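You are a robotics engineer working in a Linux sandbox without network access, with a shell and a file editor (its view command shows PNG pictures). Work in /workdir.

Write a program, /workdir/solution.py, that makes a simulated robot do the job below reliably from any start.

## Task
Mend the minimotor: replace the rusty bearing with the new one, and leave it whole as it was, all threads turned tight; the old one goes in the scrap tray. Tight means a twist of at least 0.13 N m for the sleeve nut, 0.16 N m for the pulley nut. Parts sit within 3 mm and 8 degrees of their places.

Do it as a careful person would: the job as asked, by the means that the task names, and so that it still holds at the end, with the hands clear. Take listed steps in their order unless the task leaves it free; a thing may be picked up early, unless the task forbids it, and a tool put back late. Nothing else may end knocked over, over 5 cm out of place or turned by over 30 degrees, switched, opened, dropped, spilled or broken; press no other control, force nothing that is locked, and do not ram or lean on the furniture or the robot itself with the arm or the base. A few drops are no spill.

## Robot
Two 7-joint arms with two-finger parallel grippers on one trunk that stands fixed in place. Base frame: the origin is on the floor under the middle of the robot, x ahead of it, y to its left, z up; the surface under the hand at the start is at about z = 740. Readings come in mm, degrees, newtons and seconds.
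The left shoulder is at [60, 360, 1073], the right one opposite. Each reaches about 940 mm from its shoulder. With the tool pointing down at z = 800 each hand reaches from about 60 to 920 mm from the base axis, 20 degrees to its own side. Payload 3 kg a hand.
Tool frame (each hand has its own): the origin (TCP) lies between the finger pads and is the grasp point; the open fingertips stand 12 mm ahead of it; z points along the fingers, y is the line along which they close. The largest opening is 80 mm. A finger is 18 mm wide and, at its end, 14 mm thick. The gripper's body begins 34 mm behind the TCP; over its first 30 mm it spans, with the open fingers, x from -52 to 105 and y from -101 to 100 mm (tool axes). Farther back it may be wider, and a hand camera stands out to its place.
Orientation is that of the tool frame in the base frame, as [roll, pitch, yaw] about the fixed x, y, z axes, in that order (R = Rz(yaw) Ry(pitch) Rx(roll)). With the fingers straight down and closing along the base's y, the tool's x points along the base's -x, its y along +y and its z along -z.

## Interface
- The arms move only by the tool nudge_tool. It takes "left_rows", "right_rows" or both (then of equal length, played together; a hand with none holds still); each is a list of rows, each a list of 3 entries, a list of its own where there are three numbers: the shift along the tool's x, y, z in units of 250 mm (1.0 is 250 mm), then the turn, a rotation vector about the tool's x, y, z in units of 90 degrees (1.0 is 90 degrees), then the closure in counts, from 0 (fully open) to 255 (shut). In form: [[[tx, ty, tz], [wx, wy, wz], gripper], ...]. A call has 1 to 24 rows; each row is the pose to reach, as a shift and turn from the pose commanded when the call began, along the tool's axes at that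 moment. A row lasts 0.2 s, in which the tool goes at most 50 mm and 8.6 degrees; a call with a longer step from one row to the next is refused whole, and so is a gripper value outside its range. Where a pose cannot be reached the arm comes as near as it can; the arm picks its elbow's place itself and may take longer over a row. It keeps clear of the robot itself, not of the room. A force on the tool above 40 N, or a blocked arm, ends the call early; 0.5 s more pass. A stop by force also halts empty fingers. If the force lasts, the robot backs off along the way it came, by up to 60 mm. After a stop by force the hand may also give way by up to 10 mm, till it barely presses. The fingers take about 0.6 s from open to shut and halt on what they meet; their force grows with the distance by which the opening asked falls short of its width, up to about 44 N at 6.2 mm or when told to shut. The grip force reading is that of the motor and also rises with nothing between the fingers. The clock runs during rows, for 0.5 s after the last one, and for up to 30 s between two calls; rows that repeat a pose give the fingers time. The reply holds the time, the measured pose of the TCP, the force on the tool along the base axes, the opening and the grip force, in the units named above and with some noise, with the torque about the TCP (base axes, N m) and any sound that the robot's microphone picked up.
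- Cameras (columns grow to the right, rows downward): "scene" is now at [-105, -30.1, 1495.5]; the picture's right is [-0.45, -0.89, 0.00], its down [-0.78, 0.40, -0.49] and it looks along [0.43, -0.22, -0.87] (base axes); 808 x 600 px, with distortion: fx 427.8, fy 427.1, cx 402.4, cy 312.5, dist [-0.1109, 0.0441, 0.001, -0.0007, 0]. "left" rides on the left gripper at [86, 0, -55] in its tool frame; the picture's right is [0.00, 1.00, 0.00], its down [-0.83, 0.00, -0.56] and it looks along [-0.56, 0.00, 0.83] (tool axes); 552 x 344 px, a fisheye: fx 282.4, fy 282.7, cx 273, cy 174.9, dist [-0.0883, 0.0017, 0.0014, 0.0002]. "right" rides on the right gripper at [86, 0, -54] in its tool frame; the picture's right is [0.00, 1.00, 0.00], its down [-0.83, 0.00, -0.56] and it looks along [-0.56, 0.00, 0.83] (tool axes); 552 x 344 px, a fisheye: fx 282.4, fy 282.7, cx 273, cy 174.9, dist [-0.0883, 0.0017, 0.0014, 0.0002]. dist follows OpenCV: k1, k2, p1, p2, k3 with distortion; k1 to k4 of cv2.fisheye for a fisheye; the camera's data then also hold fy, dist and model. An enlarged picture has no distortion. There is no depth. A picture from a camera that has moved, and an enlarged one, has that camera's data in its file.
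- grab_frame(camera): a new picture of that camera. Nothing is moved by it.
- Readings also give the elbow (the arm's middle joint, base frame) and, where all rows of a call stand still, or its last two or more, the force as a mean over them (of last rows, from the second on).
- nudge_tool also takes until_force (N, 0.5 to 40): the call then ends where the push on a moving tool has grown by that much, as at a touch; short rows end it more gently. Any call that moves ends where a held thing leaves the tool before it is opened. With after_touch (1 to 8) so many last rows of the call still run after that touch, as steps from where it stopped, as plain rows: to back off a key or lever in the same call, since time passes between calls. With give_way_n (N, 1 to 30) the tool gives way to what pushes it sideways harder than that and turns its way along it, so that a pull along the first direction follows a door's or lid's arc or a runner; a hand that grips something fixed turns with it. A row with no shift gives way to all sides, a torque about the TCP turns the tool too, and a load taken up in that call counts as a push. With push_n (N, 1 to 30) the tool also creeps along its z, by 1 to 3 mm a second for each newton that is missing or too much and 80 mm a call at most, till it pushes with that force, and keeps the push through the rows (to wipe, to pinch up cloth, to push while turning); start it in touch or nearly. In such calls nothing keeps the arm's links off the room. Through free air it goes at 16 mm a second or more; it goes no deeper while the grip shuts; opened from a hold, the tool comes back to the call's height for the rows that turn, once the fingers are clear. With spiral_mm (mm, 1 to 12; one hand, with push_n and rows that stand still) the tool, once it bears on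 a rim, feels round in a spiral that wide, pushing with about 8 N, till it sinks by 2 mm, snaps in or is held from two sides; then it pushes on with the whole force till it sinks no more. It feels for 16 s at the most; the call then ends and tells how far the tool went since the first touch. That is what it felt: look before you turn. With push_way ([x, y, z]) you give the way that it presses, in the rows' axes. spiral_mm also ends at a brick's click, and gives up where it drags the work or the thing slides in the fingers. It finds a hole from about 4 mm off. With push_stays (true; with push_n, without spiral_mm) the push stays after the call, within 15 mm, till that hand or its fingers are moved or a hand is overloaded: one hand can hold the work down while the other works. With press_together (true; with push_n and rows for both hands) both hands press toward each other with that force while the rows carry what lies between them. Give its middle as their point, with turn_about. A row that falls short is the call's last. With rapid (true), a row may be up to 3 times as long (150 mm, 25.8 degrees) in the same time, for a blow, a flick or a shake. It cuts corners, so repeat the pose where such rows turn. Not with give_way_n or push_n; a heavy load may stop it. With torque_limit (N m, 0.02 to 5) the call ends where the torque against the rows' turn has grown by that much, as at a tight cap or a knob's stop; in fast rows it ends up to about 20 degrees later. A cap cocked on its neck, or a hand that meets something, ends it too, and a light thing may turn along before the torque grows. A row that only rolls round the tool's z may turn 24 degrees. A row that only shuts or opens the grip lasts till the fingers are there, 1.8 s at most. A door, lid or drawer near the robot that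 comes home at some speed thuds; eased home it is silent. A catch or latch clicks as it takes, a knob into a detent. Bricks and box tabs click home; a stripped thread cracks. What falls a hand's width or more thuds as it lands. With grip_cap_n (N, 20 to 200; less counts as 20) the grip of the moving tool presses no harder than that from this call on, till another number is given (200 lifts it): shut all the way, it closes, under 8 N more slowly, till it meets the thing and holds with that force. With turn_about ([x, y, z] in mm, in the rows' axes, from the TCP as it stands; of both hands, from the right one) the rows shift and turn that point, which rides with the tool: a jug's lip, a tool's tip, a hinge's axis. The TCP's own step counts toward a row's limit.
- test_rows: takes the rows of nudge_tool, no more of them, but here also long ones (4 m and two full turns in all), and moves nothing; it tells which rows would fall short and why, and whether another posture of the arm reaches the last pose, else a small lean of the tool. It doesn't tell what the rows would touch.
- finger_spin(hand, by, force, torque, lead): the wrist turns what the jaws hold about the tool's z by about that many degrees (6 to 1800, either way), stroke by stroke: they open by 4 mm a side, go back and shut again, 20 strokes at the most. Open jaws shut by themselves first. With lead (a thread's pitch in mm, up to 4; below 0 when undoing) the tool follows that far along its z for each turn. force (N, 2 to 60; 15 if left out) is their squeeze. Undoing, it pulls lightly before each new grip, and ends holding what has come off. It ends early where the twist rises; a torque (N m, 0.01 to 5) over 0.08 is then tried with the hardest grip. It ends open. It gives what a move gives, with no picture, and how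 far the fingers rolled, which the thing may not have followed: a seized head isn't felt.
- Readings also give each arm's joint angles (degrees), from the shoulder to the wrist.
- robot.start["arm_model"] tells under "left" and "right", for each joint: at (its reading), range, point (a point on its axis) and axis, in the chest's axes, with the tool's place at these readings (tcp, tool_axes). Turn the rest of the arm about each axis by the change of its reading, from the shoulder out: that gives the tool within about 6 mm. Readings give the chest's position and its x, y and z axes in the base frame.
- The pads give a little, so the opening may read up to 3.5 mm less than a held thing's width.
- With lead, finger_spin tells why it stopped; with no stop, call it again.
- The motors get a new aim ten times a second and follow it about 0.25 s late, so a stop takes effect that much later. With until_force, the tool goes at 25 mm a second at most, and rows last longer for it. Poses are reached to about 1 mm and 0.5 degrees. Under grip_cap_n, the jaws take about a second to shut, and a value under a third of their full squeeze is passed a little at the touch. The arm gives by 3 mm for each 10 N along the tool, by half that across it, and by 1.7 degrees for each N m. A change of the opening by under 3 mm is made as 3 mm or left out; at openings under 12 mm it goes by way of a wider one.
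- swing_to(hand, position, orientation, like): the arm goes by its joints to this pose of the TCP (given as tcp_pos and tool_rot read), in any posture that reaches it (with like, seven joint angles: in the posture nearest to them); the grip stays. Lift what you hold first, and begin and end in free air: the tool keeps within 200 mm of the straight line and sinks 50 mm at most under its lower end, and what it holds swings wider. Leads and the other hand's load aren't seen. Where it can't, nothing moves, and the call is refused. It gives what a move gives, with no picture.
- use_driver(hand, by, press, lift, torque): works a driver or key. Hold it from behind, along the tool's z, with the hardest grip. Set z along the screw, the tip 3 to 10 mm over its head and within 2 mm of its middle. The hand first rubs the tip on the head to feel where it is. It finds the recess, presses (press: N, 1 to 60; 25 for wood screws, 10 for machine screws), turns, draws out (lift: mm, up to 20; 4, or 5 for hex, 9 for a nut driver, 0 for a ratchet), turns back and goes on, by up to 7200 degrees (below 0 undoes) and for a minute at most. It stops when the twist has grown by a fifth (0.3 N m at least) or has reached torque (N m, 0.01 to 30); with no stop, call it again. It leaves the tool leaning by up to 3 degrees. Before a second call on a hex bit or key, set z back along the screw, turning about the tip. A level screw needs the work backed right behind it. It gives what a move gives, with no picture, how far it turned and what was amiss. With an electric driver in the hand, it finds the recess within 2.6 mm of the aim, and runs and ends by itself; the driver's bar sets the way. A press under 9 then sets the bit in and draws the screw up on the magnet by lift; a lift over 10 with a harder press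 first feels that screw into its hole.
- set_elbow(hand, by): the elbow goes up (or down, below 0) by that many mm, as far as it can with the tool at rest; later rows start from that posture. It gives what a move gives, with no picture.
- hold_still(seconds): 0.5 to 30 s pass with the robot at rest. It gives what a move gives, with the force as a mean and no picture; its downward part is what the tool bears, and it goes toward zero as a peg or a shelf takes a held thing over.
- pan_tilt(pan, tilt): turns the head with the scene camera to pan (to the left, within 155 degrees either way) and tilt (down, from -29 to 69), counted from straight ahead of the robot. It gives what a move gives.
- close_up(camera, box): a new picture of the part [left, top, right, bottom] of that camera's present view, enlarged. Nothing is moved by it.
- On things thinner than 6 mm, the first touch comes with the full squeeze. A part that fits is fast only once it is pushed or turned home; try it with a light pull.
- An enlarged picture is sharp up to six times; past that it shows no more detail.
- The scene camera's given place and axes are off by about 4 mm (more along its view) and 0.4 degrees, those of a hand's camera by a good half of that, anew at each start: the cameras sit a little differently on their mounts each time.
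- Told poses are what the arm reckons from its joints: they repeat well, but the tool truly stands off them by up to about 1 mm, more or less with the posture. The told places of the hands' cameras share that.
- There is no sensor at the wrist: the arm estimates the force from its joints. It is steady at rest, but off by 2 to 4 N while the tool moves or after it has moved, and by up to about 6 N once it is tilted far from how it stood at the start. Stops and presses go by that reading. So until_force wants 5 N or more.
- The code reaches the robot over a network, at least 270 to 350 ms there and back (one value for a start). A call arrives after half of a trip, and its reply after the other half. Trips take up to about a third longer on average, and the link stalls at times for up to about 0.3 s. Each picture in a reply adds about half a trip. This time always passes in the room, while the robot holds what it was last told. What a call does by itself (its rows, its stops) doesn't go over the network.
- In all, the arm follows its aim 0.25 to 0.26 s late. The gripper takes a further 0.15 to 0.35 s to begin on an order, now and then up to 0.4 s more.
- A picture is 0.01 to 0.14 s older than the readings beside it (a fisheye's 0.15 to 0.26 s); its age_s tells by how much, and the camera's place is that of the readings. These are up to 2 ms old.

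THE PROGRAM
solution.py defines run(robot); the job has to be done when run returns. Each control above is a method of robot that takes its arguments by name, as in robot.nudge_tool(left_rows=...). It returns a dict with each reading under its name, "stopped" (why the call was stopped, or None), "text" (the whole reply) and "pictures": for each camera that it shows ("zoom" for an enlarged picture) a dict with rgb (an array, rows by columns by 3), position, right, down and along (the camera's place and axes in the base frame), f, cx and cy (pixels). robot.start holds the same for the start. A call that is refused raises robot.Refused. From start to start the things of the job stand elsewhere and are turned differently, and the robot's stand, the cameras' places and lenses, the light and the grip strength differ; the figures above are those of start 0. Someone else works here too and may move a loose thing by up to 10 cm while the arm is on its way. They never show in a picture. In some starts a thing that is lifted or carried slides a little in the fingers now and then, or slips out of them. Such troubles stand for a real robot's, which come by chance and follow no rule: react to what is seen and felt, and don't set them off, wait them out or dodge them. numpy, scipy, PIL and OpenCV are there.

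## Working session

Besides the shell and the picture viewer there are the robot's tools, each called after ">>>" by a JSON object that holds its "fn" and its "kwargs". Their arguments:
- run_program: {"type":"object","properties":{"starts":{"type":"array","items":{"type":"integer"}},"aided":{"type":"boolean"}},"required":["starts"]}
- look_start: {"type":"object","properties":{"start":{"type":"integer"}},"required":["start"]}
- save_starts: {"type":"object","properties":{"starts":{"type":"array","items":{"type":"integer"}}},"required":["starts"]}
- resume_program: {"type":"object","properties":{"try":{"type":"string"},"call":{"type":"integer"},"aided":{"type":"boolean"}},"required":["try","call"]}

Start 0 reads:
clock: 0.0
left_tcp_pos: [503.0, 134.4, 1160.0]
left_tool_rot: [179.9, -0.1, 180.0]
left_ft_force: [0.0, 0.0, 0.0]
left_moment: [0.0, 0.0, 0.0]
left_width: 80.0
left_grip_force: 0.1
left_joint angles: [20.3, -11.5, 6.2, 118.2, 1.3, 73.3, 25.9]
left_elbow: [73.1, 346.0, 1399.1]
right_tcp_pos: [591.5, -292.5, 1122.7]
right_tool_rot: [180.0, 0.0, -180.0]
right_ft_force: [0.0, 0.0, 0.0]
right_moment: [0.0, 0.0, 0.0]
right_width: 80.0
right_grip_force: 0.1
right_joint angles: [4.0, -4.0, 3.2, 115.6, 0.3, 68.4, 7.1]
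right_elbow: [119.0, -350.9, 1394.0]
chest position: [-0.1, 0.0, 1072.9]
chest axes: [[1.0, 0.0, 0.0], [0.0, 1.0, 0.0], [0.0, 0.0, 1.0]]
head pan, tilt: [-27.0, 60.9]
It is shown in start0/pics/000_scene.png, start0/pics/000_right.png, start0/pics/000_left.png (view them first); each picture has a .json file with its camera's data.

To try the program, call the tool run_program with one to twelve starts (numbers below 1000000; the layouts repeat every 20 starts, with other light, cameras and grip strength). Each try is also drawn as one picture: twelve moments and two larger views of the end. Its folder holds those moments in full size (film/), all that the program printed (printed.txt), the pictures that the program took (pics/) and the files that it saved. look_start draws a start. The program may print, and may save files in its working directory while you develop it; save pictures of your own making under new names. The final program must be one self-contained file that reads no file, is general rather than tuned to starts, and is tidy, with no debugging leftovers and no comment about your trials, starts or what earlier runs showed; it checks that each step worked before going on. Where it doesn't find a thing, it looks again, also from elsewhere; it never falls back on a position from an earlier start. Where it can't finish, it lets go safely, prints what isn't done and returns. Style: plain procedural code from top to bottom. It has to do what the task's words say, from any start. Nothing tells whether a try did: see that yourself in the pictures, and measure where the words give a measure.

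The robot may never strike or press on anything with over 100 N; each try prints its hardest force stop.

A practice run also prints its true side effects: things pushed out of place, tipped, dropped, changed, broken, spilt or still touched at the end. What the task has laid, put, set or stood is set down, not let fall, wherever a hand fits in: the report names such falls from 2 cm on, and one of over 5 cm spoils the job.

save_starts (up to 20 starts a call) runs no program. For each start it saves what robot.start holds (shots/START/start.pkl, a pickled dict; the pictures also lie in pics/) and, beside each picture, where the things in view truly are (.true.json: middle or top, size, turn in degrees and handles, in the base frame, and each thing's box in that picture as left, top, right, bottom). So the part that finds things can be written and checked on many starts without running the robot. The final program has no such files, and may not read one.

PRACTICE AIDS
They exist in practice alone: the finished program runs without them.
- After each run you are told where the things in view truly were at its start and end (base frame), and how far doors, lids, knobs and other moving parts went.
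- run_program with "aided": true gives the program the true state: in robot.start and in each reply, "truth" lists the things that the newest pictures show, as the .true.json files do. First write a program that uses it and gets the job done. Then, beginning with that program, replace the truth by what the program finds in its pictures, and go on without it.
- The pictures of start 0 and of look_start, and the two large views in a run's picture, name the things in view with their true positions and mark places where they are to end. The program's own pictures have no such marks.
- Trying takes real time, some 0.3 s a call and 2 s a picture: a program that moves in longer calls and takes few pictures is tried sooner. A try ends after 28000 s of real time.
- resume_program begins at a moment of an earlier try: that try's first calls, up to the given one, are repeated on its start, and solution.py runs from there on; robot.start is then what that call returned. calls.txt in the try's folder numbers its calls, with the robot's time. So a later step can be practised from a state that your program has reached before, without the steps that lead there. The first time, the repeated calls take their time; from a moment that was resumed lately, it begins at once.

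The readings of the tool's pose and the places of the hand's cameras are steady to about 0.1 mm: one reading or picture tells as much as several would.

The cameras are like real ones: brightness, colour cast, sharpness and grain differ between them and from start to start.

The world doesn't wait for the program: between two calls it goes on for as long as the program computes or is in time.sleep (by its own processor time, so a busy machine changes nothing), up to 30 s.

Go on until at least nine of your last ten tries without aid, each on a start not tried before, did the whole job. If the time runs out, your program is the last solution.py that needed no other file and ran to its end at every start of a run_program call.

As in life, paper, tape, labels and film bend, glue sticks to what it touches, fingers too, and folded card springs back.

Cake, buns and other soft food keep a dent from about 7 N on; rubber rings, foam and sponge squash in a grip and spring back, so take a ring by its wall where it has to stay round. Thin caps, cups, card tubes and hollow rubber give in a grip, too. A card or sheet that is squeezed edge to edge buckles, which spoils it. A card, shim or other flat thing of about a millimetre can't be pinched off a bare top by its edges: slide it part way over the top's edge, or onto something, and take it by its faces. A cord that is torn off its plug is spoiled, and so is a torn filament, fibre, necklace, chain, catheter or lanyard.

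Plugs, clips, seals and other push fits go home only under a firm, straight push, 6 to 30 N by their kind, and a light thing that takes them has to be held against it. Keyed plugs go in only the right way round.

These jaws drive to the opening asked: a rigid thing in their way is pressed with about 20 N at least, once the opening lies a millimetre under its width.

```bash
cd /workdir; ls -laR . | head -50; cat start0/pics/*.json; nproc; free -g; python3 --version
```

```text
.:
total 16
drwxr-xr-x  4 agent agent 4096 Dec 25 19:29 .
drwxr-xr-x 22 root  root  4096 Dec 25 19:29 ..
drwxr-xr-x  2 agent agent 4096 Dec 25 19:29 pics
drwxr-xr-x  3 agent agent 4096 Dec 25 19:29 start0

./pics:
total 8
drwxr-xr-x 2 agent agent 4096 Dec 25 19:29 .
drwxr-xr-x 4 agent agent 4096 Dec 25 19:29 ..

./start0:
total 12
drwxr-xr-x 3 agent agent 4096 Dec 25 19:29 .
drwxr-xr-x 4 agent agent 4096 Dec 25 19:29 ..
drwxr-xr-x 2 agent agent 4096 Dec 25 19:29 pics

./start0/pics:
total 1204
drwxr-xr-x 2 agent agent   4096 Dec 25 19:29 .
drwxr-xr-x 3 agent agent   4096 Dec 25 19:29 ..
-rw-r--r-- 1 agent agent    269 Jan  1  1970 000_left.json
-rw-r--r-- 1 agent agent 258697 Jan  1  1970 000_left.png
-rw-r--r-- 1 agent agent    270 Jan  1  1970 000_right.json
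-rw-r--r-- 1 agent agent 260802 Jan  1  1970 000_right.png
-rw-r--r-- 1 agent agent    276 Jan  1  1970 000_scene.json
-rw-r--r-- 1 agent agent 684097 Jan  1  1970 000_scene.png
{"position": [416.5, 134.4, 1213.7], "right": [0.0007, 1.0, 0.0012], "down": [0.8272, -0.0013, 0.5618], "along": [0.5618, 0.0006, -0.8272], "f": 282.4, "cx": 273.0, "cy": 174.9, "fy": 282.7, "dist": [-0.0883, 0.0017, 0.0014, 0.0002], "model": "fisheye", "age_s": 0.216}{"position": [505.4, -291.9, 1178.9], "right": [0.0003, 1.0, 0.0004], "down": [0.8263, -0.0005, 0.5634], "along": [0.5634, 0.0001, -0.8263], "f": 282.4, "cx": 273.0, "cy": 174.9, "fy": 282.7, "dist": [-0.0883, 0.0017, 0.0014, 0.0002], "model": "fisheye", "age_s": 0.231}{"position": [-105.0, -30.1, 1495.5], "right": [-0.4546, -0.8907, 0.0], "down": [-0.7781, 0.3971, -0.4867], "along": [0.4335, -0.2213, -0.8736], "f": 427.8, "cx": 402.4, "cy": 312.5, "fy": 427.1, "dist": [-0.1109, 0.0441, 0.001, -0.0007, 0], "model": "radial", "age_s": 0.036}2
               total        used        free      shared  buff/cache   available
Mem:               3           0           3           0           0           3
Swap:              0           0           0
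Python 3.13.15
```

View /workdir/start0/pics/000_scene.png

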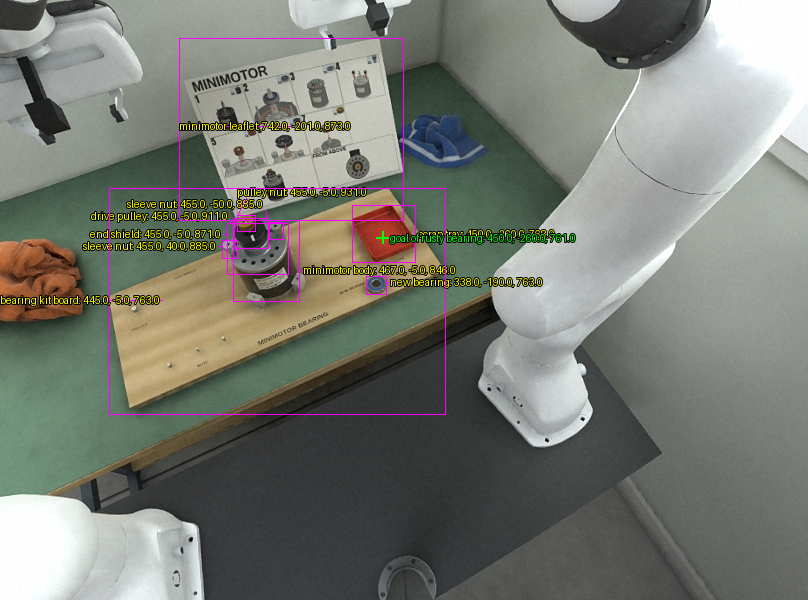

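View /workdir/start0/pics/000_right.png

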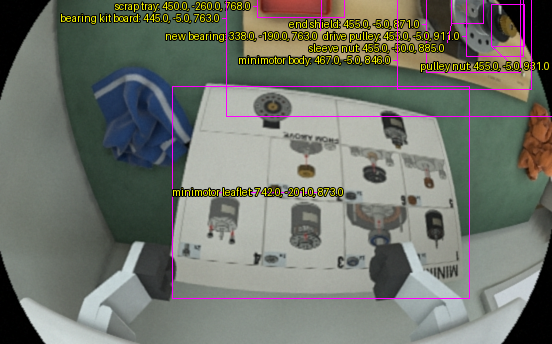

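View /workdir/start0/pics/000_left.png

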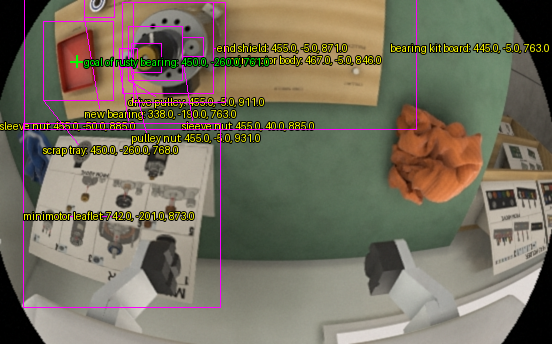

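>>> {"fn": "save_starts", "kwargs": {"starts": [0,1,2,3,4,5,6,7,8,9,10,11,12,13,14,15,16,17,18,19]}}

```text
shots/0: start.pkl, pics/000_scene.true.json, pics/000_right.true.json, pics/000_left.true.json
shots/1: start.pkl, pics/000_scene.true.json, pics/000_right.true.json, pics/000_left.true.json
shots/2: start.pkl, pics/000_scene.true.json, pics/000_right.true.json, pics/000_left.true.json
shots/3: start.pkl, pics/000_scene.true.json, pics/000_right.true.json, pics/000_left.true.json
shots/4: start.pkl, pics/000_scene.true.json, pics/000_right.true.json, pics/000_left.true.json
shots/5: start.pkl, pics/000_scene.true.json, pics/000_right.true.json, pics/000_left.true.json
shots/6: start.pkl, pics/000_scene.true.json, pics/000_right.true.json, pics/000_left.true.json
shots/7: start.pkl, pics/000_scene.true.json, pics/000_right.true.json, pics/000_left.true.json
shots/8: start.pkl, pics/000_scene.true.json, pics/000_right.true.json, pics/000_left.true.json
shots/9: start.pkl, pics/000_scene.true.json, pics/000_right.true.json, pics/000_left.true.json
shots/10: start.pkl, pics/000_scene.true.json, pics/000_right.true.json, pics/000_left.true.json
shots/11: start.pkl, pics/000_scene.true.json, pics/000_right.true.json, pics/000_left.true.json
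shots/12: start.pkl, pics/000_scene.true.json, pics/000_right.true.json, pics/000_left.true.json
shots/13: start.pkl, pics/000_scene.true.json, pics/000_right.true.json, pics/000_left.true.json
shots/14: start.pkl, pics/000_scene.true.json, pics/000_right.true.json, pics/000_left.true.json
shots/15: start.pkl, pics/000_scene.true.json, pics/000_right.true.json, pics/000_left.true.json
shots/16: start.pkl, pics/000_scene.true.json, pics/000_right.true.json, pics/000_left.true.json
shots/17: start.pkl, pics/000_scene.true.json, pics/000_right.true.json, pics/000_left.true.json
shots/18: start.pkl, pics/000_scene.true.json, pics/000_right.true.json, pics/000_left.true.json
shots/19: start.pkl, pics/000_scene.true.json, pics/000_right.true.json, pics/000_left.true.json
```

```bash
cd /workdir; ls -R shots/0; cat shots/0/pics/000_scene.true.json; echo; python3 -c "
import pickle
s=pickle.load(open('shots/0/start.pkl','rb'))
for k,v in s.items():
    if k=='pictures':
        for c,p in v.items(): print(c,{kk:(vv if kk!='rgb' else vv.shape) for kk,vv in p.items()})
    else: print(k,repr(v))
"
```

```text
shots/0:
pics
start.pkl

shots/0/pics:
000_left.json
000_left.png
000_left.true.json
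000_right.json
000_right.png
000_right.true.json
000_scene.json
000_scene.png
000_scene.true.json
{"time_s": 0.0, "things": [{"name": "end shield", "centre": [455.0, -5.0, 871.0], "size": [112.0, 112.0, 32.0], "yaw": -90.0, "tilt": 0, "foot_top_z": [855.0, 887.0], "box": [227, 223, 288, 274]}, {"name": "drive pulley", "centre": [455.0, -5.0, 911.0], "size": [56.0, 56.0, 24.0], "yaw": -90.0, "tilt": 0, "foot_top_z": [899.0, 923.0], "box": [234, 218, 268, 248]}, {"name": "new bearing", "centre": [338.0, -190.0, 763.0], "size": [40.0, 40.0, 12.0], "yaw": 171.0, "tilt": 0, "foot_top_z": [757.0, 769.0], "box": [366, 276, 386, 294]}, {"name": "sleeve nut", "centre": [455.0, 40.0, 885.0], "size": [20.0, 20.0, 32.0], "yaw": -90.0, "tilt": 0, "foot_top_z": [869.0, 901.0], "box": [222, 240, 237, 258]}, {"name": "sleeve nut", "centre": [455.0, -50.0, 885.0], "size": [20.0, 20.0, 32.0], "yaw": -90.0, "tilt": 0, "foot_top_z": [869.0, 901.0], "box": [269, 222, 283, 239]}, {"name": "pulley nut", "centre": [455.0, -5.0, 931.0], "size": [28.0, 28.0, 14.0], "yaw": -90.0, "tilt": 0, "foot_top_z": [924.0, 938.0], "box": [237, 215, 255, 231]}, {"name": "rebuild scrap", "top": [450.0, -260.0, 761.0], "size": [94.0, 114.0], "yaw": -90.0}, {"name": "minimotor leaflet", "centre": [742.0, -201.0, 873.0], "size": [420.0, 193.0, 265.0], "yaw": -96.0, "tilt": 0, "foot_top_z": [740.0, 1005.0], "box": [179, 38, 403, 220]}, {"name": "minimotor body", "centre": [467.0, -5.0, 846.0], "size": [112.0, 136.0, 179.0], "yaw": -90.0, "tilt": 0, "foot_top_z": [757.0, 936.0], "box": [233, 220, 299, 301]}, {"name": "scrap tray", "centre": [450.0, -260.0, 768.0], "size": [100.0, 120.0, 22.0], "yaw": -90.0, "tilt": 0, "foot_top_z": [757.0, 779.0], "box": [352, 205, 415, 262]}, {"name": "bearing kit board", "centre":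 [445.0, -5.0, 763.0], "size": [660.0, 270.0, 47.0], "yaw": -90.0, "tilt": 0, "foot_top_z": [740.0, 787.0], "box": [109, 188, 445, 414]}]}
stopped None
text 'clock: 0.0\nleft_tcp_pos: [503.0, 134.4, 1160.0]\nleft_tool_rot: [179.9, -0.1, 180.0]\nleft_ft_force: [0.0, 0.0, 0.0]\nleft_moment: [0.0, 0.0, 0.0]\nleft_width: 80.0\nleft_grip_force: 0.1\nleft_joint angles: [20.3, -11.5, 6.2, 118.2, 1.3, 73.3, 25.9]\nleft_elbow: [73.1, 346.0, 1399.1]\nright_tcp_pos: [591.5, -292.5, 1122.7]\nright_tool_rot: [180.0, 0.0, -180.0]\nright_ft_force: [0.0, 0.0, 0.0]\nright_moment: [0.0, 0.0, 0.0]\nright_width: 80.0\nright_grip_force: 0.1\nright_joint angles: [4.0, -4.0, 3.2, 115.6, 0.3, 68.4, 7.1]\nright_elbow: [119.0, -350.9, 1394.0]\nchest position: [-0.1, 0.0, 1072.9]\nchest axes: [[1.0, 0.0, 0.0], [0.0, 1.0, 0.0], [0.0, 0.0, 1.0]]\nhead pan, tilt: [-27.0, 60.9]'
clock 0.0
left_tcp_pos [503.0, 134.4, 1160.0]
left_tool_rot [179.9, -0.1, 180.0]
left_ft_force [0.0, 0.0, 0.0]
left_moment [0.0, 0.0, 0.0]
left_width 80.0
left_grip_force 0.1
left_joint angles [20.3, -11.5, 6.2, 118.2, 1.3, 73.3, 25.9]
left_elbow [73.1, 346.0, 1399.1]
right_tcp_pos [591.5, -292.5, 1122.7]
right_tool_rot [180.0, 0.0, -180.0]
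right_ft_force [0.0, 0.0, 0.0]
right_moment [0.0, 0.0, 0.0]
right_width 80.0
right_grip_force 0.1
right_joint angles [4.0, -4.0, 3.2, 115.6, 0.3, 68.4, 7.1]
right_elbow [119.0, -350.9, 1394.0]
chest position [-0.1, 0.0, 1072.9]
chest axes [[1.0, 0.0, 0.0], [0.0, 1.0, 0.0], [0.0, 0.0, 1.0]]
head pan, tilt [-27.0, 60.9]
scene {'position': array([-105. ,  -30.1, 1495.5]), 'right': array([-0.4546, -0.8907,  0.    ]), 'down': array([-0.7781,  0.3971, -0.4867]), 'along': array([ 0.4335, -0.2213, -0.8736]), 'f': 427.8, 'cx': 402.4, 'cy': 312.5, 'fy': 427.1, 'dist': array([-0.1109,  0.0441,  0.001 , -0.0007,  0.    ]), 'model': 'radial', 'age_s': 0.036, 'rgb': (600, 808, 3)}
right {'position': array([ 505.4, -291.9, 1178.9]), 'right': array([3.e-04, 1.e+00, 4.e-04]), 'down': array([ 8.263e-01, -5.000e-04,  5.634e-01]), 'along': array([ 5.634e-01,  1.000e-04, -8.263e-01]), 'f': 282.4, 'cx': 273.0, 'cy': 174.9, 'fy': 282.7, 'dist': array([-0.0883,  0.0017,  0.0014,  0.0002]), 'model': 'fisheye', 'age_s': 0.231, 'rgb': (344, 552, 3)}
left {'position': array([ 416.5,  134.4, 1213.7]), 'right': array([7.0e-04, 1.0e+00, 1.2e-03]), 'down': array([ 0.8272, -0.0013,  0.5618]), 'along': array([ 5.618e-01,  6.000e-04, -8.272e-01]), 'f': 282.4, 'cx': 273.0, 'cy': 174.9, 'fy': 282.7, 'dist': array([-0.0883,  0.0017,  0.0014,  0.0002]), 'model': 'fisheye', 'age_s': 0.216, 'rgb': (344, 552, 3)}
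arm_model {'left': {'at': [20.29, -11.53, 6.19, 118.23, 1.25, 73.31, 25.94], 'range': [[-164.0, 164.0], [-99.0, 99.0], [-164.0, 164.0], [6.0, 174.0], [-164.0, 164.0], [-33.0, 179.0], [-209.0, 119.0]], 'point': [[60.0, 360.0, 0.0], [60.0, 360.0, 0.0], [0.8, 381.9, 309.6], [73.1, 345.7, 326.0], [424.2, 172.6, 294.2], [424.2, 172.6, 294.2], [503.2, 134.1, 187.1]], 'axis': [[0.0, 0.0, -1.0], [0.3467, 0.938, 0.0], [0.1874, -0.0693, -0.9798], [0.4437, 0.8959, 0.0215], [-0.8608, 0.4194, 0.2885], [0.4382, 0.8989, 0.0006], [0.0009, -0.0011, 1.0]], 'slides': [False, False, False, False, False, False, False], 'tcp': [503.1, 134.2, 87.1], 'tool_axes': [[-1.0, 0.0008, 0.0009], [0.0008, 1.0, 0.0011], [-0.0009, 0.0011, -1.0]]}, 'right': {'at': [3.95, -4.03, 3.2, 115.58, 0.25, 68.4, 7.07], 'range': [[-164.0, 164.0], [-99.0, 99.0], [-164.0, 164.0], [6.0, 174.0], [-164.0, 164.0], [-33.0, 179.0], [-209.0, 119.0]], 'point': [[60.0, -360.0, 0.0], [60.0, -360.0, 0.0], [37.8, -361.5, 315.2], [119.5, -351.3, 321.0], [504.0, -303.3, 256.6], [504.0, -303.3, 256.6], [591.4, -292.5, 149.7]], 'axis': [[0.0, 0.0, 1.0], [-0.0689, 0.9976, 0.0], [-0.0702, -0.0048, 0.9975], [-0.1244, 0.9922, -0.0039], [0.923, 0.1142, -0.3674], [-0.1227, 0.9924, 0.0002], [0.0006, 0.0003, -1.0]], 'slides': [False, False, False, False, False, False, False], 'tcp': [591.4, -292.5, 49.7], 'tool_axes': [[-1.0, 0.0004, -0.0006], [0.0004, 1.0, 0.0003], [0.0006, 0.0003, -1.0]]}}
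```

```bash
cd /workdir; python3 -c "
import json
for i in range(20):
    t=json.load(open(f'shots/{i}/pics/000_scene.true.json'))
    print(i, json.dumps(t)[:10])
    th = t if isinstance(t,list) else t.get('things',t)
    for x in th: print('   ',{k:v for k,v in x.items() if k!='box'})
" | cut -c1-220 | head -120
```

```text
0 {"time_s":
    {'name': 'end shield', 'centre': [455.0, -5.0, 871.0], 'size': [112.0, 112.0, 32.0], 'yaw': -90.0, 'tilt': 0, 'foot_top_z': [855.0, 887.0]}
    {'name': 'drive pulley', 'centre': [455.0, -5.0, 911.0], 'size': [56.0, 56.0, 24.0], 'yaw': -90.0, 'tilt': 0, 'foot_top_z': [899.0, 923.0]}
    {'name': 'new bearing', 'centre': [338.0, -190.0, 763.0], 'size': [40.0, 40.0, 12.0], 'yaw': 171.0, 'tilt': 0, 'foot_top_z': [757.0, 769.0]}
    {'name': 'sleeve nut', 'centre': [455.0, 40.0, 885.0], 'size': [20.0, 20.0, 32.0], 'yaw': -90.0, 'tilt': 0, 'foot_top_z': [869.0, 901.0]}
    {'name': 'sleeve nut', 'centre': [455.0, -50.0, 885.0], 'size': [20.0, 20.0, 32.0], 'yaw': -90.0, 'tilt': 0, 'foot_top_z': [869.0, 901.0]}
    {'name': 'pulley nut', 'centre': [455.0, -5.0, 931.0], 'size': [28.0, 28.0, 14.0], 'yaw': -90.0, 'tilt': 0, 'foot_top_z': [924.0, 938.0]}
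    {'name': 'rebuild scrap', 'top': [450.0, -260.0, 761.0], 'size': [94.0, 114.0], 'yaw': -90.0}
    {'name': 'minimotor leaflet', 'centre': [742.0, -201.0, 873.0], 'size': [420.0, 193.0, 265.0], 'yaw': -96.0, 'tilt': 0, 'foot_top_z': [740.0, 1005.0]}
    {'name': 'minimotor body', 'centre': [467.0, -5.0, 846.0], 'size': [112.0, 136.0, 179.0], 'yaw': -90.0, 'tilt': 0, 'foot_top_z': [757.0, 936.0]}
    {'name': 'scrap tray', 'centre': [450.0, -260.0, 768.0], 'size': [100.0, 120.0, 22.0], 'yaw': -90.0, 'tilt': 0, 'foot_top_z': [757.0, 779.0]}
    {'name': 'bearing kit board', 'centre': [445.0, -5.0, 763.0], 'size': [660.0, 270.0, 47.0], 'yaw': -90.0, 'tilt': 0, 'foot_top_z': [740.0, 787.0]}
1 {"time_s":
    {'name': 'end shield', 'centre': [505.0, 45.0, 871.0], 'size': [112.0, 112.0, 32.0], 'yaw': -90.0, 'tilt': 0, 'foot_top_z': [855.0, 887.0]}
    {'name': 'drive pulley', 'centre': [505.0, 45.0, 911.0], 'size': [56.0, 56.0, 24.0], 'yaw': -90.0, 'tilt': 0, 'foot_top_z': [899.0, 923.0]}
    {'name': 'new bearing', 'centre': [430.0, -131.0, 763.0], 'size': [40.0, 40.0, 12.0], 'yaw': 150.0, 'tilt': 0, 'foot_top_z': [757.0, 769.0]}
    {'name': 'sleeve nut', 'centre': [505.0, 90.0, 885.0], 'size': [20.0, 20.0, 32.0], 'yaw': -90.0, 'tilt': 0, 'foot_top_z': [869.0, 901.0]}
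    {'name': 'sleeve nut', 'centre': [505.0, 0.0, 885.0], 'size': [20.0, 20.0, 32.0], 'yaw': -90.0, 'tilt': 0, 'foot_top_z': [869.0, 901.0]}
    {'name': 'pulley nut', 'centre': [505.0, 45.0, 931.0], 'size': [28.0, 28.0, 14.0], 'yaw': -90.0, 'tilt': 0, 'foot_top_z': [924.0, 938.0]}
    {'name': 'rebuild scrap', 'top': [538.0, -117.0, 761.0], 'size': [94.0, 114.0], 'yaw': -175.0}
    {'name': 'scrap tray', 'centre': [538.0, -117.0, 768.0], 'size': [100.0, 120.0, 22.0], 'yaw': -175.0, 'tilt': 0, 'foot_top_z': [757.0, 779.0]}
    {'name': 'minimotor leaflet', 'centre': [799.0, -124.0, 873.0], 'size': [420.0, 193.0, 265.0], 'yaw': -85.0, 'tilt': 0, 'foot_top_z': [740.0, 1005.0]}
    {'name': 'minimotor body', 'centre': [517.0, 45.0, 846.0], 'size': [112.0, 136.0, 179.0], 'yaw': -90.0, 'tilt': 0, 'foot_top_z': [757.0, 936.0]}
2 {"time_s":
    {'name': 'end shield', 'centre': [505.0, -5.0, 871.0], 'size': [112.0, 112.0, 32.0], 'yaw': -90.0, 'tilt': 0, 'foot_top_z': [855.0, 887.0]}
    {'name': 'drive pulley', 'centre': [505.0, -5.0, 911.0], 'size': [56.0, 56.0, 24.0], 'yaw': -90.0, 'tilt': 0, 'foot_top_z': [899.0, 923.0]}
    {'name': 'new bearing', 'centre': [416.0, -241.0, 763.0], 'size': [40.0, 40.0, 12.0], 'yaw': 54.0, 'tilt': 0, 'foot_top_z': [757.0, 769.0]}
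    {'name': 'sleeve nut', 'centre': [505.0, 40.0, 885.0], 'size': [20.0, 20.0, 32.0], 'yaw': -90.0, 'tilt': 0, 'foot_top_z': [869.0, 901.0]}
    {'name': 'sleeve nut', 'centre': [505.0, -50.0, 885.0], 'size': [20.0, 20.0, 32.0], 'yaw': -90.0, 'tilt': 0, 'foot_top_z': [869.0, 901.0]}
    {'name': 'pulley nut', 'centre': [505.0, -5.0, 931.0], 'size': [28.0, 28.0, 14.0], 'yaw': -90.0, 'tilt': 0, 'foot_top_z': [924.0, 938.0]}
    {'name': 'rebuild scrap', 'top': [526.0, -187.0, 761.0], 'size': [94.0, 114.0], 'yaw': -178.0}
    {'name': 'scrap tray', 'centre': [526.0, -187.0, 768.0], 'size': [100.0, 120.0, 22.0], 'yaw': -178.0, 'tilt': 0, 'foot_top_z': [757.0, 779.0]}
    {'name': 'minimotor body', 'centre': [517.0, -5.0, 846.0], 'size': [112.0, 136.0, 179.0], 'yaw': -90.0, 'tilt': 0, 'foot_top_z': [757.0, 936.0]}
    {'name': 'minimotor leaflet', 'centre': [765.0, -208.0, 873.0], 'size': [420.0, 193.0, 265.0], 'yaw': -91.0, 'tilt': 0, 'foot_top_z': [740.0, 1005.0]}
3 {"time_s":
    {'name': 'end shield', 'centre': [455.0, 95.0, 871.0], 'size': [112.0, 112.0, 32.0], 'yaw': -90.0, 'tilt': 0, 'foot_top_z': [855.0, 887.0]}
    {'name': 'drive pulley', 'centre': [455.0, 95.0, 911.0], 'size': [56.0, 56.0, 24.0], 'yaw': -90.0, 'tilt': 0, 'foot_top_z': [899.0, 923.0]}
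    {'name': 'new bearing', 'centre': [331.0, -99.0, 763.0], 'size': [40.0, 40.0, 12.0], 'yaw': 125.0, 'tilt': 0, 'foot_top_z': [757.0, 769.0]}
    {'name': 'sleeve nut', 'centre': [455.0, 140.0, 885.0], 'size': [20.0, 20.0, 32.0], 'yaw': -90.0, 'tilt': 0, 'foot_top_z': [869.0, 901.0]}
    {'name': 'sleeve nut', 'centre': [455.0, 50.0, 885.0], 'size': [20.0, 20.0, 32.0], 'yaw': -90.0, 'tilt': 0, 'foot_top_z': [869.0, 901.0]}
    {'name': 'pulley nut', 'centre': [455.0, 95.0, 931.0], 'size': [28.0, 28.0, 14.0], 'yaw': -90.0, 'tilt': 0, 'foot_top_z': [924.0, 938.0]}
    {'name': 'rebuild scrap', 'top': [448.0, -103.0, 761.0], 'size': [94.0, 114.0], 'yaw': -1.0}
    {'name': 'scrap tray', 'centre': [448.0, -103.0, 768.0], 'size': [100.0, 120.0, 22.0], 'yaw': -1.0, 'tilt': 0, 'foot_top_z': [757.0, 779.0]}
    {'name': 'minimotor body', 'centre': [467.0, 95.0, 846.0], 'size': [112.0, 136.0, 179.0], 'yaw': -90.0, 'tilt': 0, 'foot_top_z': [757.0, 936.0]}
    {'name': 'minimotor leaflet', 'centre': [749.0, -3.0, 873.0], 'size': [420.0, 193.0, 265.0], 'yaw': -82.0, 'tilt': 0, 'foot_top_z': [740.0, 1005.0]}
4 {"time_s":
    {'name': 'end shield', 'centre': [455.0, 195.0, 871.0], 'size': [112.0, 112.0, 32.0], 'yaw': -90.0, 'tilt': 0, 'foot_top_z': [855.0, 887.0]}
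    {'name': 'drive pulley', 'centre': [455.0, 195.0, 911.0], 'size': [56.0, 56.0, 24.0], 'yaw': -90.0, 'tilt': 0, 'foot_top_z': [899.0, 923.0]}
    {'name': 'new bearing', 'centre': [498.0, 68.0, 763.0], 'size': [40.0, 40.0, 12.0], 'yaw': -71.0, 'tilt': 0, 'foot_top_z': [757.0, 769.0]}
    {'name': 'sleeve nut', 'centre': [455.0, 240.0, 885.0], 'size': [20.0, 20.0, 32.0], 'yaw': -90.0, 'tilt': 0, 'foot_top_z': [869.0, 901.0]}
    {'name': 'sleeve nut', 'centre': [455.0, 150.0, 885.0], 'size': [20.0, 20.0, 32.0], 'yaw': -90.0, 'tilt': 0, 'foot_top_z': [869.0, 901.0]}
    {'name': 'pulley nut', 'centre': [455.0, 195.0, 931.0], 'size': [28.0, 28.0, 14.0], 'yaw': -90.0, 'tilt': 0, 'foot_top_z': [924.0, 938.0]}
    {'name': 'rebuild scrap', 'top': [450.0, -60.0, 761.0], 'size': [94.0, 114.0], 'yaw': -90.0}
5 {"time_s":
    {'name': 'end shield', 'centre': [555.0, 95.0, 871.0], 'size': [112.0, 112.0, 32.0], 'yaw': -90.0, 'tilt': 0, 'foot_top_z': [855.0, 887.0]}
    {'name': 'drive pulley', 'centre': [555.0, 95.0, 911.0], 'size': [56.0, 56.0, 24.0], 'yaw': -90.0, 'tilt': 0, 'foot_top_z': [899.0, 923.0]}
    {'name': 'new bearing', 'centre': [444.0, -114.0, 763.0], 'size': [40.0, 40.0, 12.0], 'yaw': -145.0, 'tilt': 0, 'foot_top_z': [757.0, 769.0]}
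    {'name': 'sleeve nut', 'centre': [555.0, 140.0, 885.0], 'size': [20.0, 20.0, 32.0], 'yaw': -90.0, 'tilt': 0, 'foot_top_z': [869.0, 901.0]}
    {'name': 'sleeve nut', 'centre': [555.0, 50.0, 885.0], 'size': [20.0, 20.0, 32.0], 'yaw': -90.0, 'tilt': 0, 'foot_top_z': [869.0, 901.0]}
    {'name': 'pulley nut', 'centre': [555.0, 95.0, 931.0], 'size': [28.0, 28.0, 14.0], 'yaw': -90.0, 'tilt': 0, 'foot_top_z': [924.0, 938.0]}
    {'name': 'rebuild scrap', 'top': [563.0, -103.0, 761.0], 'size': [94.0, 114.0], 'yaw': -179.0}
    {'name': 'scrap tray', 'centre': [563.0, -103.0, 768.0], 'size': [100.0, 120.0, 22.0], 'yaw': -179.0, 'tilt': 0, 'foot_top_z': [757.0, 779.0]}
    {'name': 'minimotor body', 'centre': [567.0, 95.0, 846.0], 'size': [112.0, 136.0, 179.0], 'yaw': -90.0, 'tilt': 0, 'foot_top_z': [757.0, 936.0]}
6 {"time_s":
    {'name': 'end shield', 'centre': [555.0, 145.0, 871.0], 'size': [112.0, 112.0, 32.0], 'yaw': -90.0, 'tilt': 0, 'foot_top_z': [855.0, 887.0]}
    {'name': 'drive pulley', 'centre': [555.0, 145.0, 911.0], 'size': [56.0, 56.0, 24.0], 'yaw': -90.0, 'tilt': 0, 'foot_top_z': [899.0, 923.0]}
    {'name': 'new bearing', 'centre': [564.0, 16.0, 763.0], 'size': [40.0, 40.0, 12.0], 'yaw': -102.0, 'tilt': 0, 'foot_top_z': [757.0, 769.0]}
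    {'name': 'sleeve nut', 'centre': [555.0, 190.0, 885.0], 'size': [20.0, 20.0, 32.0], 'yaw': -90.0, 'tilt': 0, 'foot_top_z': [869.0, 901.0]}
    {'name': 'sleeve nut', 'centre': [555.0, 100.0, 885.0], 'size': [20.0, 20.0, 32.0], 'yaw': -90.0, 'tilt': 0, 'foot_top_z': [869.0, 901.0]}
    {'name': 'pulley nut', 'centre': [555.0, 145.0, 931.0], 'size': [28.0, 28.0, 14.0], 'yaw': -90.0, 'tilt': 0, 'foot_top_z': [924.0, 938.0]}
    {'name': 'rebuild scrap', 'top': [444.0, -21.0, 761.0], 'size': [94.0, 114.0], 'yaw': -33.0}
    {'name': 'minimotor body', 'centre': [567.0, 145.0, 846.0], 'size': [112.0, 136.0, 179.0], 'yaw': -90.0, 'tilt': 0, 'foot_top_z': [757.0, 936.0]}
7 {"time_s":
    {'name': 'end shield', 'centre': [455.0, 145.0, 871.0], 'size': [112.0, 112.0, 32.0], 'yaw': -90.0, 'tilt': 0, 'foot_top_z': [855.0, 887.0]}
    {'name': 'drive pulley', 'centre': [455.0, 145.0, 911.0], 'size': [56.0, 56.0, 24.0], 'yaw': -90.0, 'tilt': 0, 'foot_top_z': [899.0, 923.0]}
    {'name': 'new bearing', 'centre': [430.0, -5.0, 763.0], 'size': [40.0, 40.0, 12.0], 'yaw': 45.0, 'tilt': 0, 'foot_top_z': [757.0, 769.0]}
    {'name': 'sleeve nut', 'centre': [455.0, 190.0, 885.0], 'size': [20.0, 20.0, 32.0], 'yaw': -90.0, 'tilt': 0, 'foot_top_z': [869.0, 901.0]}
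    {'name': 'sleeve nut', 'centre': [455.0, 100.0, 885.0], 'size': [20.0, 20.0, 32.0], 'yaw': -90.0, 'tilt': 0, 'foot_top_z': [869.0, 901.0]}
    {'name': 'pulley nut', 'centre': [455.0, 145.0, 931.0], 'size': [28.0, 28.0, 14.0], 'yaw': -90.0, 'tilt': 0, 'foot_top_z': [924.0, 938.0]}
    {'name': 'rebuild scrap', 'top': [450.0, -110.0, 761.0], 'size': [94.0, 114.0], 'yaw': -90.0}
    {'name': 'minimotor leaflet', 'centre': [743.0, 28.0, 873.0], 'size': [420.0, 193.0, 265.0], 'yaw': -97.0, 'tilt': 0, 'foot_top_z': [740.0, 1005.0]}
    {'name': 'minimotor body', 'centre': [467.0, 145.0, 846.0], 'size': [112.0, 136.0, 179.0], 'yaw': -90.0, 'tilt': 0, 'foot_top_z': [757.0, 936.0]}
    {'name': 'scrap tray', 'centre': [450.0, -110.0, 768.0], 'size': [100.0, 120.0, 22.0], 'yaw': -90.0, 'tilt': 0, 'foot_top_z': [757.0, 779.0]}
    {'name': 'bearing kit board', 'centre': [445.0, 145.0, 763.0], 'size': [660.0, 270.0, 47.0], 'yaw': -90.0, 'tilt': 0, 'foot_top_z': [740.0, 787.0]}
8 {"time_s":
    {'name': 'end shield', 'centre': [455.0, -5.0, 871.0], 'size': [112.0, 112.0, 32.0], 'yaw': -90.0, 'tilt': 0, 'foot_top_z': [855.0, 887.0]}
    {'name': 'drive pulley', 'centre': [455.0, -5.0, 911.0], 'size': [56.0, 56.0, 24.0], 'yaw': -90.0, 'tilt': 0, 'foot_top_z': [899.0, 923.0]}
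    {'name': 'new bearing', 'centre': [335.0, -152.0, 763.0], 'size': [40.0, 40.0, 12.0], 'yaw': 48.0, 'tilt': 0, 'foot_top_z': [757.0, 769.0]}
    {'name': 'sleeve nut', 'centre': [455.0, 40.0, 885.0], 'size': [20.0, 20.0, 32.0], 'yaw': -90.0, 'tilt': 0, 'foot_top_z': [869.0, 901.0]}
    {'name': 'sleeve nut', 'centre': [455.0, -50.0, 885.0], 'size': [20.0, 20.0, 32.0], 'yaw': -90.0, 'tilt': 0, 'foot_top_z': [869.0, 901.0]}
    {'name': 'pulley nut', 'centre': [455.0, -5.0, 931.0], 'size': [28.0, 28.0, 14.0], 'yaw': -90.0, 'tilt': 0, 'foot_top_z': [924.0, 938.0]}
    {'name': 'rebuild scrap', 'top': [509.0, -148.0, 761.0], 'size': [94.0, 114.0], 'yaw': 21.0}
    {'name': 'scrap tray', 'centre': [509.0, -148.0, 768.0], 'size': [100.0, 120.0, 22.0], 'yaw': 21.0, 'tilt': 0, 'foot_top_z': [757.0, 779.0]}
    {'name': 'minimotor body', 'centre': [467.0, -5.0, 846.0], 'size': [112.0, 136.0, 179.0], 'yaw': -90.0, 'tilt': 0, 'foot_top_z': [757.0, 936.0]}
    {'name': 'minimotor leaflet', 'centre': [753.0, -177.0, 873.0], 'size': [420.0, 193.0, 265.0], 'yaw': -89.0, 'tilt': 0, 'foot_top_z': [740.0, 1005.0]}
    {'name': 'bearing kit board', 'centre': [445.0, -5.0, 763.0], 'size': [660.0, 270.0, 47.0], 'yaw': -90.0, 'tilt': 0, 'foot_top_z': [740.0, 787.0]}
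9 {"time_s":
    {'name': 'end shield', 'centre': [505.0, 195.0, 871.0], 'size': [112.0, 112.0, 32.0], 'yaw': -90.0, 'tilt': 0, 'foot_top_z': [855.0, 887.0]}
    {'name': 'drive pulley', 'centre': [505.0, 195.0, 911.0], 'size': [56.0, 56.0, 24.0], 'yaw': -90.0, 'tilt': 0, 'foot_top_z': [899.0, 923.0]}
    {'name': 'new bearing', 'centre': [411.0, 71.0, 763.0], 'size': [40.0, 40.0, 12.0], 'yaw': 95.0, 'tilt': 0, 'foot_top_z': [757.0, 769.0]}
    {'name': 'sleeve nut', 'centre': [505.0, 240.0, 885.0], 'size': [20.0, 20.0, 32.0], 'yaw': -90.0, 'tilt': 0, 'foot_top_z': [869.0, 901.0]}
    {'name': 'sleeve nut', 'centre': [505.0, 150.0, 885.0], 'size': [20.0, 20.0, 32.0], 'yaw': -90.0, 'tilt': 0, 'foot_top_z': [869.0, 901.0]}
    {'name': 'pulley nut', 'centre': [505.0, 195.0, 931.0], 'size': [28.0, 28.0, 14.0], 'yaw': -90.0, 'tilt': 0, 'foot_top_z': [924.0, 938.0]}
    {'name': 'rebuild scrap', 'top': [500.0, -60.0, 761.0], 'size': [94.0, 114.0], 'yaw': -90.0}
    {'name': 'minimotor body', 'centre': [517.0, 195.0, 846.0], 'size': [112.0, 136.0, 179.0], 'yaw': -90.0, 'tilt': 0, 'foot_top_z': [757.0, 936.0]}
10 {"time_s":
    {'name': 'end shield', 'centre': [455.0, 195.0, 871.0], 'size': [112.0, 112.0, 32.0], 'yaw': -90.0, 'tilt': 0, 'foot_top_z': [855.0, 887.0]}
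    {'name': 'drive pulley', 'centre': [455.0, 195.0, 911.0], 'size': [56.0, 56.0, 24.0], 'yaw': -90.0, 'tilt': 0, 'foot_top_z': [899.0, 923.0]}
    {'name': 'new bearing', 'centre': [473.0, 41.0, 763.0], 'size': [40.0, 40.0, 12.0], 'yaw': 45.0, 'tilt': 0, 'foot_top_z': [757.0, 769.0]}
    {'name': 'sleeve nut', 'centre': [455.0, 240.0, 885.0], 'size': [20.0, 20.0, 32.0], 'yaw': -90.0, 'tilt': 0, 'foot_top_z': [869.0, 901.0]}
    {'name': 'sleeve nut', 'centre': [455.0, 150.0, 885.0], 'size': [20.0, 20.0, 32.0], 'yaw': -90.0, 'tilt': 0, 'foot_top_z': [869.0, 901.0]}
    {'name': 'pulley nut', 'centre': [455.0, 195.0, 931.0], 'size': [28.0, 28.0, 14.0], 'yaw': -90.0, 'tilt': 0, 'foot_top_z': [924.0, 938.0]}
    {'name': 'rebuild scrap', 'top': [450.0, -60.0, 761.0], 'size': [94.0, 114.0], 'yaw': -90.0}
    {'name': 'minimotor body', 'centre': [467.0, 195.0, 846.0], 'size': [112.0, 136.0, 179.0], 'yaw': -90.0, 'tilt': 0, 'foot_top_z': [757.0, 936.0]}
    {'name': 'scrap tray', 'centre': [450.0, -60.0, 768.0], 'size': [100.0, 120.0, 22.0], 'yaw': -90.0, 'tilt': 0, 'foot_top_z': [757.0, 779.0]}
    {'name': 'bearing kit board', 'centre': [445.0, 195.0, 763.0], 'size': [660.0, 270.0, 47.0], 'yaw': -90.0, 'tilt': 0, 'foot_top_z': [740.0, 787.0]}
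    {'name': 'minimotor leaflet', 'centre': [763.0, 98.0, 873.0], 'size': [420.0, 193.0, 265.0], 'yaw': -101.0, 'tilt': 0, 'foot_top_z': [740.0, 1005.0]}
11 {"time_s":
    {'name': 'end shield', 'centre': [455.0, 95.0, 871.0], 'size': [112.0, 112.0, 32.0], 'yaw': -90.0, 'tilt': 0, 'foot_top_z': [855.0, 887.0]}
    {'name': 'drive pulley', 'centre': [455.0, 95.0, 911.0], 'size': [56.0, 56.0, 24.0], 'yaw': -90.0, 'tilt': 0, 'foot_top_z': [899.0, 923.0]}
```

```bash
cd /workdir; mkdir -p dev view; cat > dev/summ.py <<'E'
import json,pickle
for i in range(20):
    T={}
    for c in ['scene','left','right']:
        t=json.load(open(f'shots/{i}/pics/000_{c}.true.json'))
        for x in t['things']: T.setdefault(x['name'],x)
    s=pickle.load(open(f'shots/{i}/start.pkl','rb'))
    g=lambda n:(T[n].get('centre',T[n].get('top'))[:2],T[n]['yaw']) if n in T else None
    print(i,'M',g('end shield'),'B',g('bearing kit board'),'N',g('new bearing'),'T',g('rebuild scrap'),'L',g('minimotor leaflet'),[n for n in T if n not in('end shield','bearing kit board','new bearing','rebuild scrap','minimotor leaflet','drive pulley','sleeve nut','pulley nut','minimotor body','scrap tray')])
    print('    ',s['left_tcp_pos'],s['right_tcp_pos'],s['head pan, tilt'],s['chest position'],s['pictures']['scene']['position'],s['pictures']['scene']['f'],s['pictures']['scene']['rgb'].shape,s['pictures']['left']['f'],s['pictures']['left']['rgb'].shape)
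E
python3 dev/summ.py
python3 -c "
from PIL import Image
for k in range(2):
    im=Image.new('RGB',(808*3,600*2))
    for j in range(6):
        im.paste(Image.open(f'shots/{k*6+j}/pics/000_scene.png'),((j%3)*808,(j//3)*600))
    im.resize((1818,900)).save(f'view/m{k}.png')
"
```

```text
0 M ([455.0, -5.0], -90.0) B ([445.0, -5.0], -90.0) N ([338.0, -190.0], 171.0) T ([450.0, -260.0], -90.0) L ([742.0, -201.0], -96.0) []
     [503.0, 134.4, 1160.0] [591.5, -292.5, 1122.7] [-27.0, 60.9] [-0.1, 0.0, 1072.9] [-105.   -30.1 1495.5] 427.8 (600, 808, 3) 282.4 (344, 552, 3)
1 M ([505.0, 45.0], -90.0) B None N ([430.0, -131.0], 150.0) T ([538.0, -117.0], -175.0) L ([799.0, -124.0], -85.0) []
     [597.0, 271.7, 1141.0] [574.5, -209.2, 1150.3] [-3.0, 49.0] [0.1, 0.3, 1073.1] [ -85.4   -4.1 1510.5] 383.7 (600, 808, 3) 282.4 (344, 552, 3)
2 M ([505.0, -5.0], -90.0) B None N ([416.0, -241.0], 54.0) T ([526.0, -187.0], -178.0) L ([765.0, -208.0], -91.0) []
     [525.0, 207.3, 1154.9] [492.6, -251.5, 1144.4] [-0.9, 46.8] [-0.1, 0.1, 1073.0] [-8.3300e+01 -1.2000e+00  1.5136e+03] 375.7 (600, 808, 3) 282.4 (344, 552, 3)
3 M ([455.0, 95.0], -90.0) B None N ([331.0, -99.0], 125.0) T ([448.0, -103.0], -1.0) L ([749.0, -3.0], -82.0) []
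     [566.6, 297.9, 1213.8] [495.7, -170.9, 1152.2] [7.0, 48.2] [0.0, 0.0, 1073.1] [ -85.2    9.6 1511.6] 461.4 (600, 808, 3) 282.4 (344, 552, 3)
4 M ([455.0, 195.0], -90.0) B None N ([498.0, 68.0], -71.0) T ([450.0, -60.0], -90.0) L None []
     [440.4, 381.2, 1217.6] [535.1, -83.3, 1218.1] [-1.5, 50.8] [0.2, -0.1, 1072.9] [ -87.    -1.9 1508.1] 418.7 (600, 808, 3) 282.4 (344, 552, 3)
5 M ([555.0, 95.0], -90.0) B None N ([444.0, -114.0], -145.0) T ([563.0, -103.0], -179.0) L None []
     [490.7, 226.8, 1205.4] [555.7, -119.0, 1177.0] [-6.3, 49.3] [-0.1, 0.1, 1073.0] [ -86.    -8.7 1510.1] 389.5 (600, 808, 3) 282.4 (344, 552, 3)
6 M ([555.0, 145.0], -90.0) B None N ([564.0, 16.0], -102.0) T ([444.0, -21.0], -33.0) L None []
     [405.1, 331.6, 1185.5] [567.6, -42.3, 1219.4] [9.3, 49.9] [-0.0, -0.1, 1072.9] [ -87.1   12.5 1509.2] 346.9 (600, 808, 3) 282.4 (344, 552, 3)
7 M ([455.0, 145.0], -90.0) B ([445.0, 145.0], -90.0) N ([430.0, -5.0], 45.0) T ([450.0, -110.0], -90.0) L ([743.0, 28.0], -97.0) []
     [440.0, 292.0, 1172.3] [678.2, -124.0, 1136.7] [-0.1, 50.5] [-0.1, -0.1, 1072.9] [-8.6600e+01 -1.0000e-01  1.5086e+03] 375.9 (600, 808, 3) 282.4 (344, 552, 3)
8 M ([455.0, -5.0], -90.0) B ([445.0, -5.0], -90.0) N ([335.0, -152.0], 48.0) T ([509.0, -148.0], 21.0) L ([753.0, -177.0], -89.0) []
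     [498.7, 171.1, 1193.4] [477.7, -191.0, 1133.3] [0.7, 62.8] [-0.0, -0.0, 1073.0] [-1.0020e+02  7.0000e-01  1.4932e+03] 371.3 (600, 808, 3) 282.4 (344, 552, 3)
9 M ([505.0, 195.0], -90.0) B None N ([411.0, 71.0], 95.0) T ([500.0, -60.0], -90.0) L None []
     [408.8, 322.6, 1218.6] [479.7, -74.2, 1214.0] [10.3, 48.8] [0.0, 0.0, 1073.0] [ -86.4   14.1 1510.8] 402.4 (600, 808, 3) 282.4 (344, 552, 3)
10 M ([455.0, 195.0], -90.0) B ([445.0, 195.0], -90.0) N ([473.0, 41.0], 45.0) T ([450.0, -60.0], -90.0) L ([763.0, 98.0], -101.0) []
     [405.1, 332.0, 1125.1] [521.8, -33.4, 1151.4] [12.6, 51.6] [-0.2, 0.1, 1073.0] [ -89.7   16.6 1507. ] 341.8 (600, 808, 3) 282.4 (344, 552, 3)
11 M ([455.0, 95.0], -90.0) B None N ([490.0, -10.0], -172.0) T ([404.0, -118.0], 121.0) L ([722.0, -2.0], -90.0) []
     [493.7, 288.2, 1156.7] [666.6, -202.3, 1155.2] [-5.0, 52.4] [-0.2, 0.1, 1073.0] [ -88.8   -6.6 1506. ] 398.8 (600, 808, 3) 282.4 (344, 552, 3)
12 M ([455.0, 45.0], -90.0) B ([445.0, 45.0], -90.0) N ([501.0, -59.0], -12.0) T ([450.0, -210.0], -90.0) L ([758.0, -30.0], -84.0) []
     [472.5, 203.7, 1140.8] [577.6, -258.4, 1130.2] [-3.8, 50.7] [0.1, -0.1, 1072.9] [ -87.    -5.1 1508.3] 407.4 (600, 808, 3) 282.4 (344, 552, 3)
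13 M ([455.0, 195.0], -90.0) B ([445.0, 195.0], -90.0) N ([528.0, 94.0], -155.0) T ([450.0, -60.0], -90.0) L ([751.0, 8.0], -97.0) []
     [497.3, 451.3, 1145.5] [517.4, 7.3, 1141.7] [16.9, 54.5] [-0.1, 0.2, 1073.1] [ -93.8   21.3 1503.2] 472.7 (600, 808, 3) 282.4 (344, 552, 3)
14 M ([455.0, 95.0], -90.0) B None N ([332.0, 28.0], -90.0) T ([370.0, -131.0], 24.0) L ([735.0, -84.0], -90.0) []
     [567.5, 289.5, 1219.8] [613.1, -158.7, 1171.7] [0.6, 52.5] [-0.0, 0.0, 1073.0] [-8.8600e+01  8.0000e-01  1.5058e+03] 378.0 (600, 808, 3) 282.4 (344, 552, 3)
15 M ([455.0, 45.0], -90.0) B None N ([441.0, -111.0], 141.0) T ([450.0, -210.0], -90.0) L ([730.0, -145.0], -85.0) []
     [551.2, 270.7, 1221.6] [647.5, -208.6, 1137.5] [-4.3, 50.3] [-0.2, -0.1, 1072.9] [ -86.7   -5.8 1508.8] 469.1 (600, 808, 3) 282.4 (344, 552, 3)
16 M ([455.0, 95.0], -90.0) B None N ([469.0, -20.0], -136.0) T ([450.0, -160.0], -90.0) L ([717.0, -24.0], -87.0) []
     [478.1, 256.4, 1223.5] [504.1, -150.8, 1187.9] [1.7, 50.9] [-0.1, -0.1, 1073.0] [ -87.1    2.3 1507.9] 412.1 (600, 808, 3) 282.4 (344, 552, 3)
17 M ([455.0, 95.0], -90.0) B None N ([364.0, -48.0], -64.0) T ([450.0, -160.0], -90.0) L None []
     [606.4, 321.2, 1172.8] [548.1, -141.9, 1226.6] [0.5, 52.1] [0.1, -0.2, 1073.1] [-8.8000e+01  7.0000e-01  1.5061e+03] 372.1 (600, 808, 3) 282.4 (344, 552, 3)
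18 M ([505.0, -5.0], -90.0) B None N ([504.0, -167.0], -168.0) T ([500.0, -260.0], -90.0) L None []
     [540.3, 198.6, 1172.0] [584.3, -356.1, 1195.8] [-7.1, 48.2] [0.2, 0.1, 1073.2] [ -85.1   -9.8 1511.7] 353.7 (600, 808, 3) 282.4 (344, 552, 3)
19 M ([455.0, -5.0], -90.0) B ([445.0, -5.0], -90.0) N ([335.0, -192.0], 120.0) T ([476.0, -144.0], -179.0) L ([703.0, -164.0], -91.0) []
     [505.1, 207.3, 1124.8] [639.7, -230.3, 1190.6] [-3.9, 52.6] [-0.1, 0.0, 1073.0] [ -88.9   -5.2 1505.6] 459.9 (600, 808, 3) 282.4 (344, 552, 3)
```

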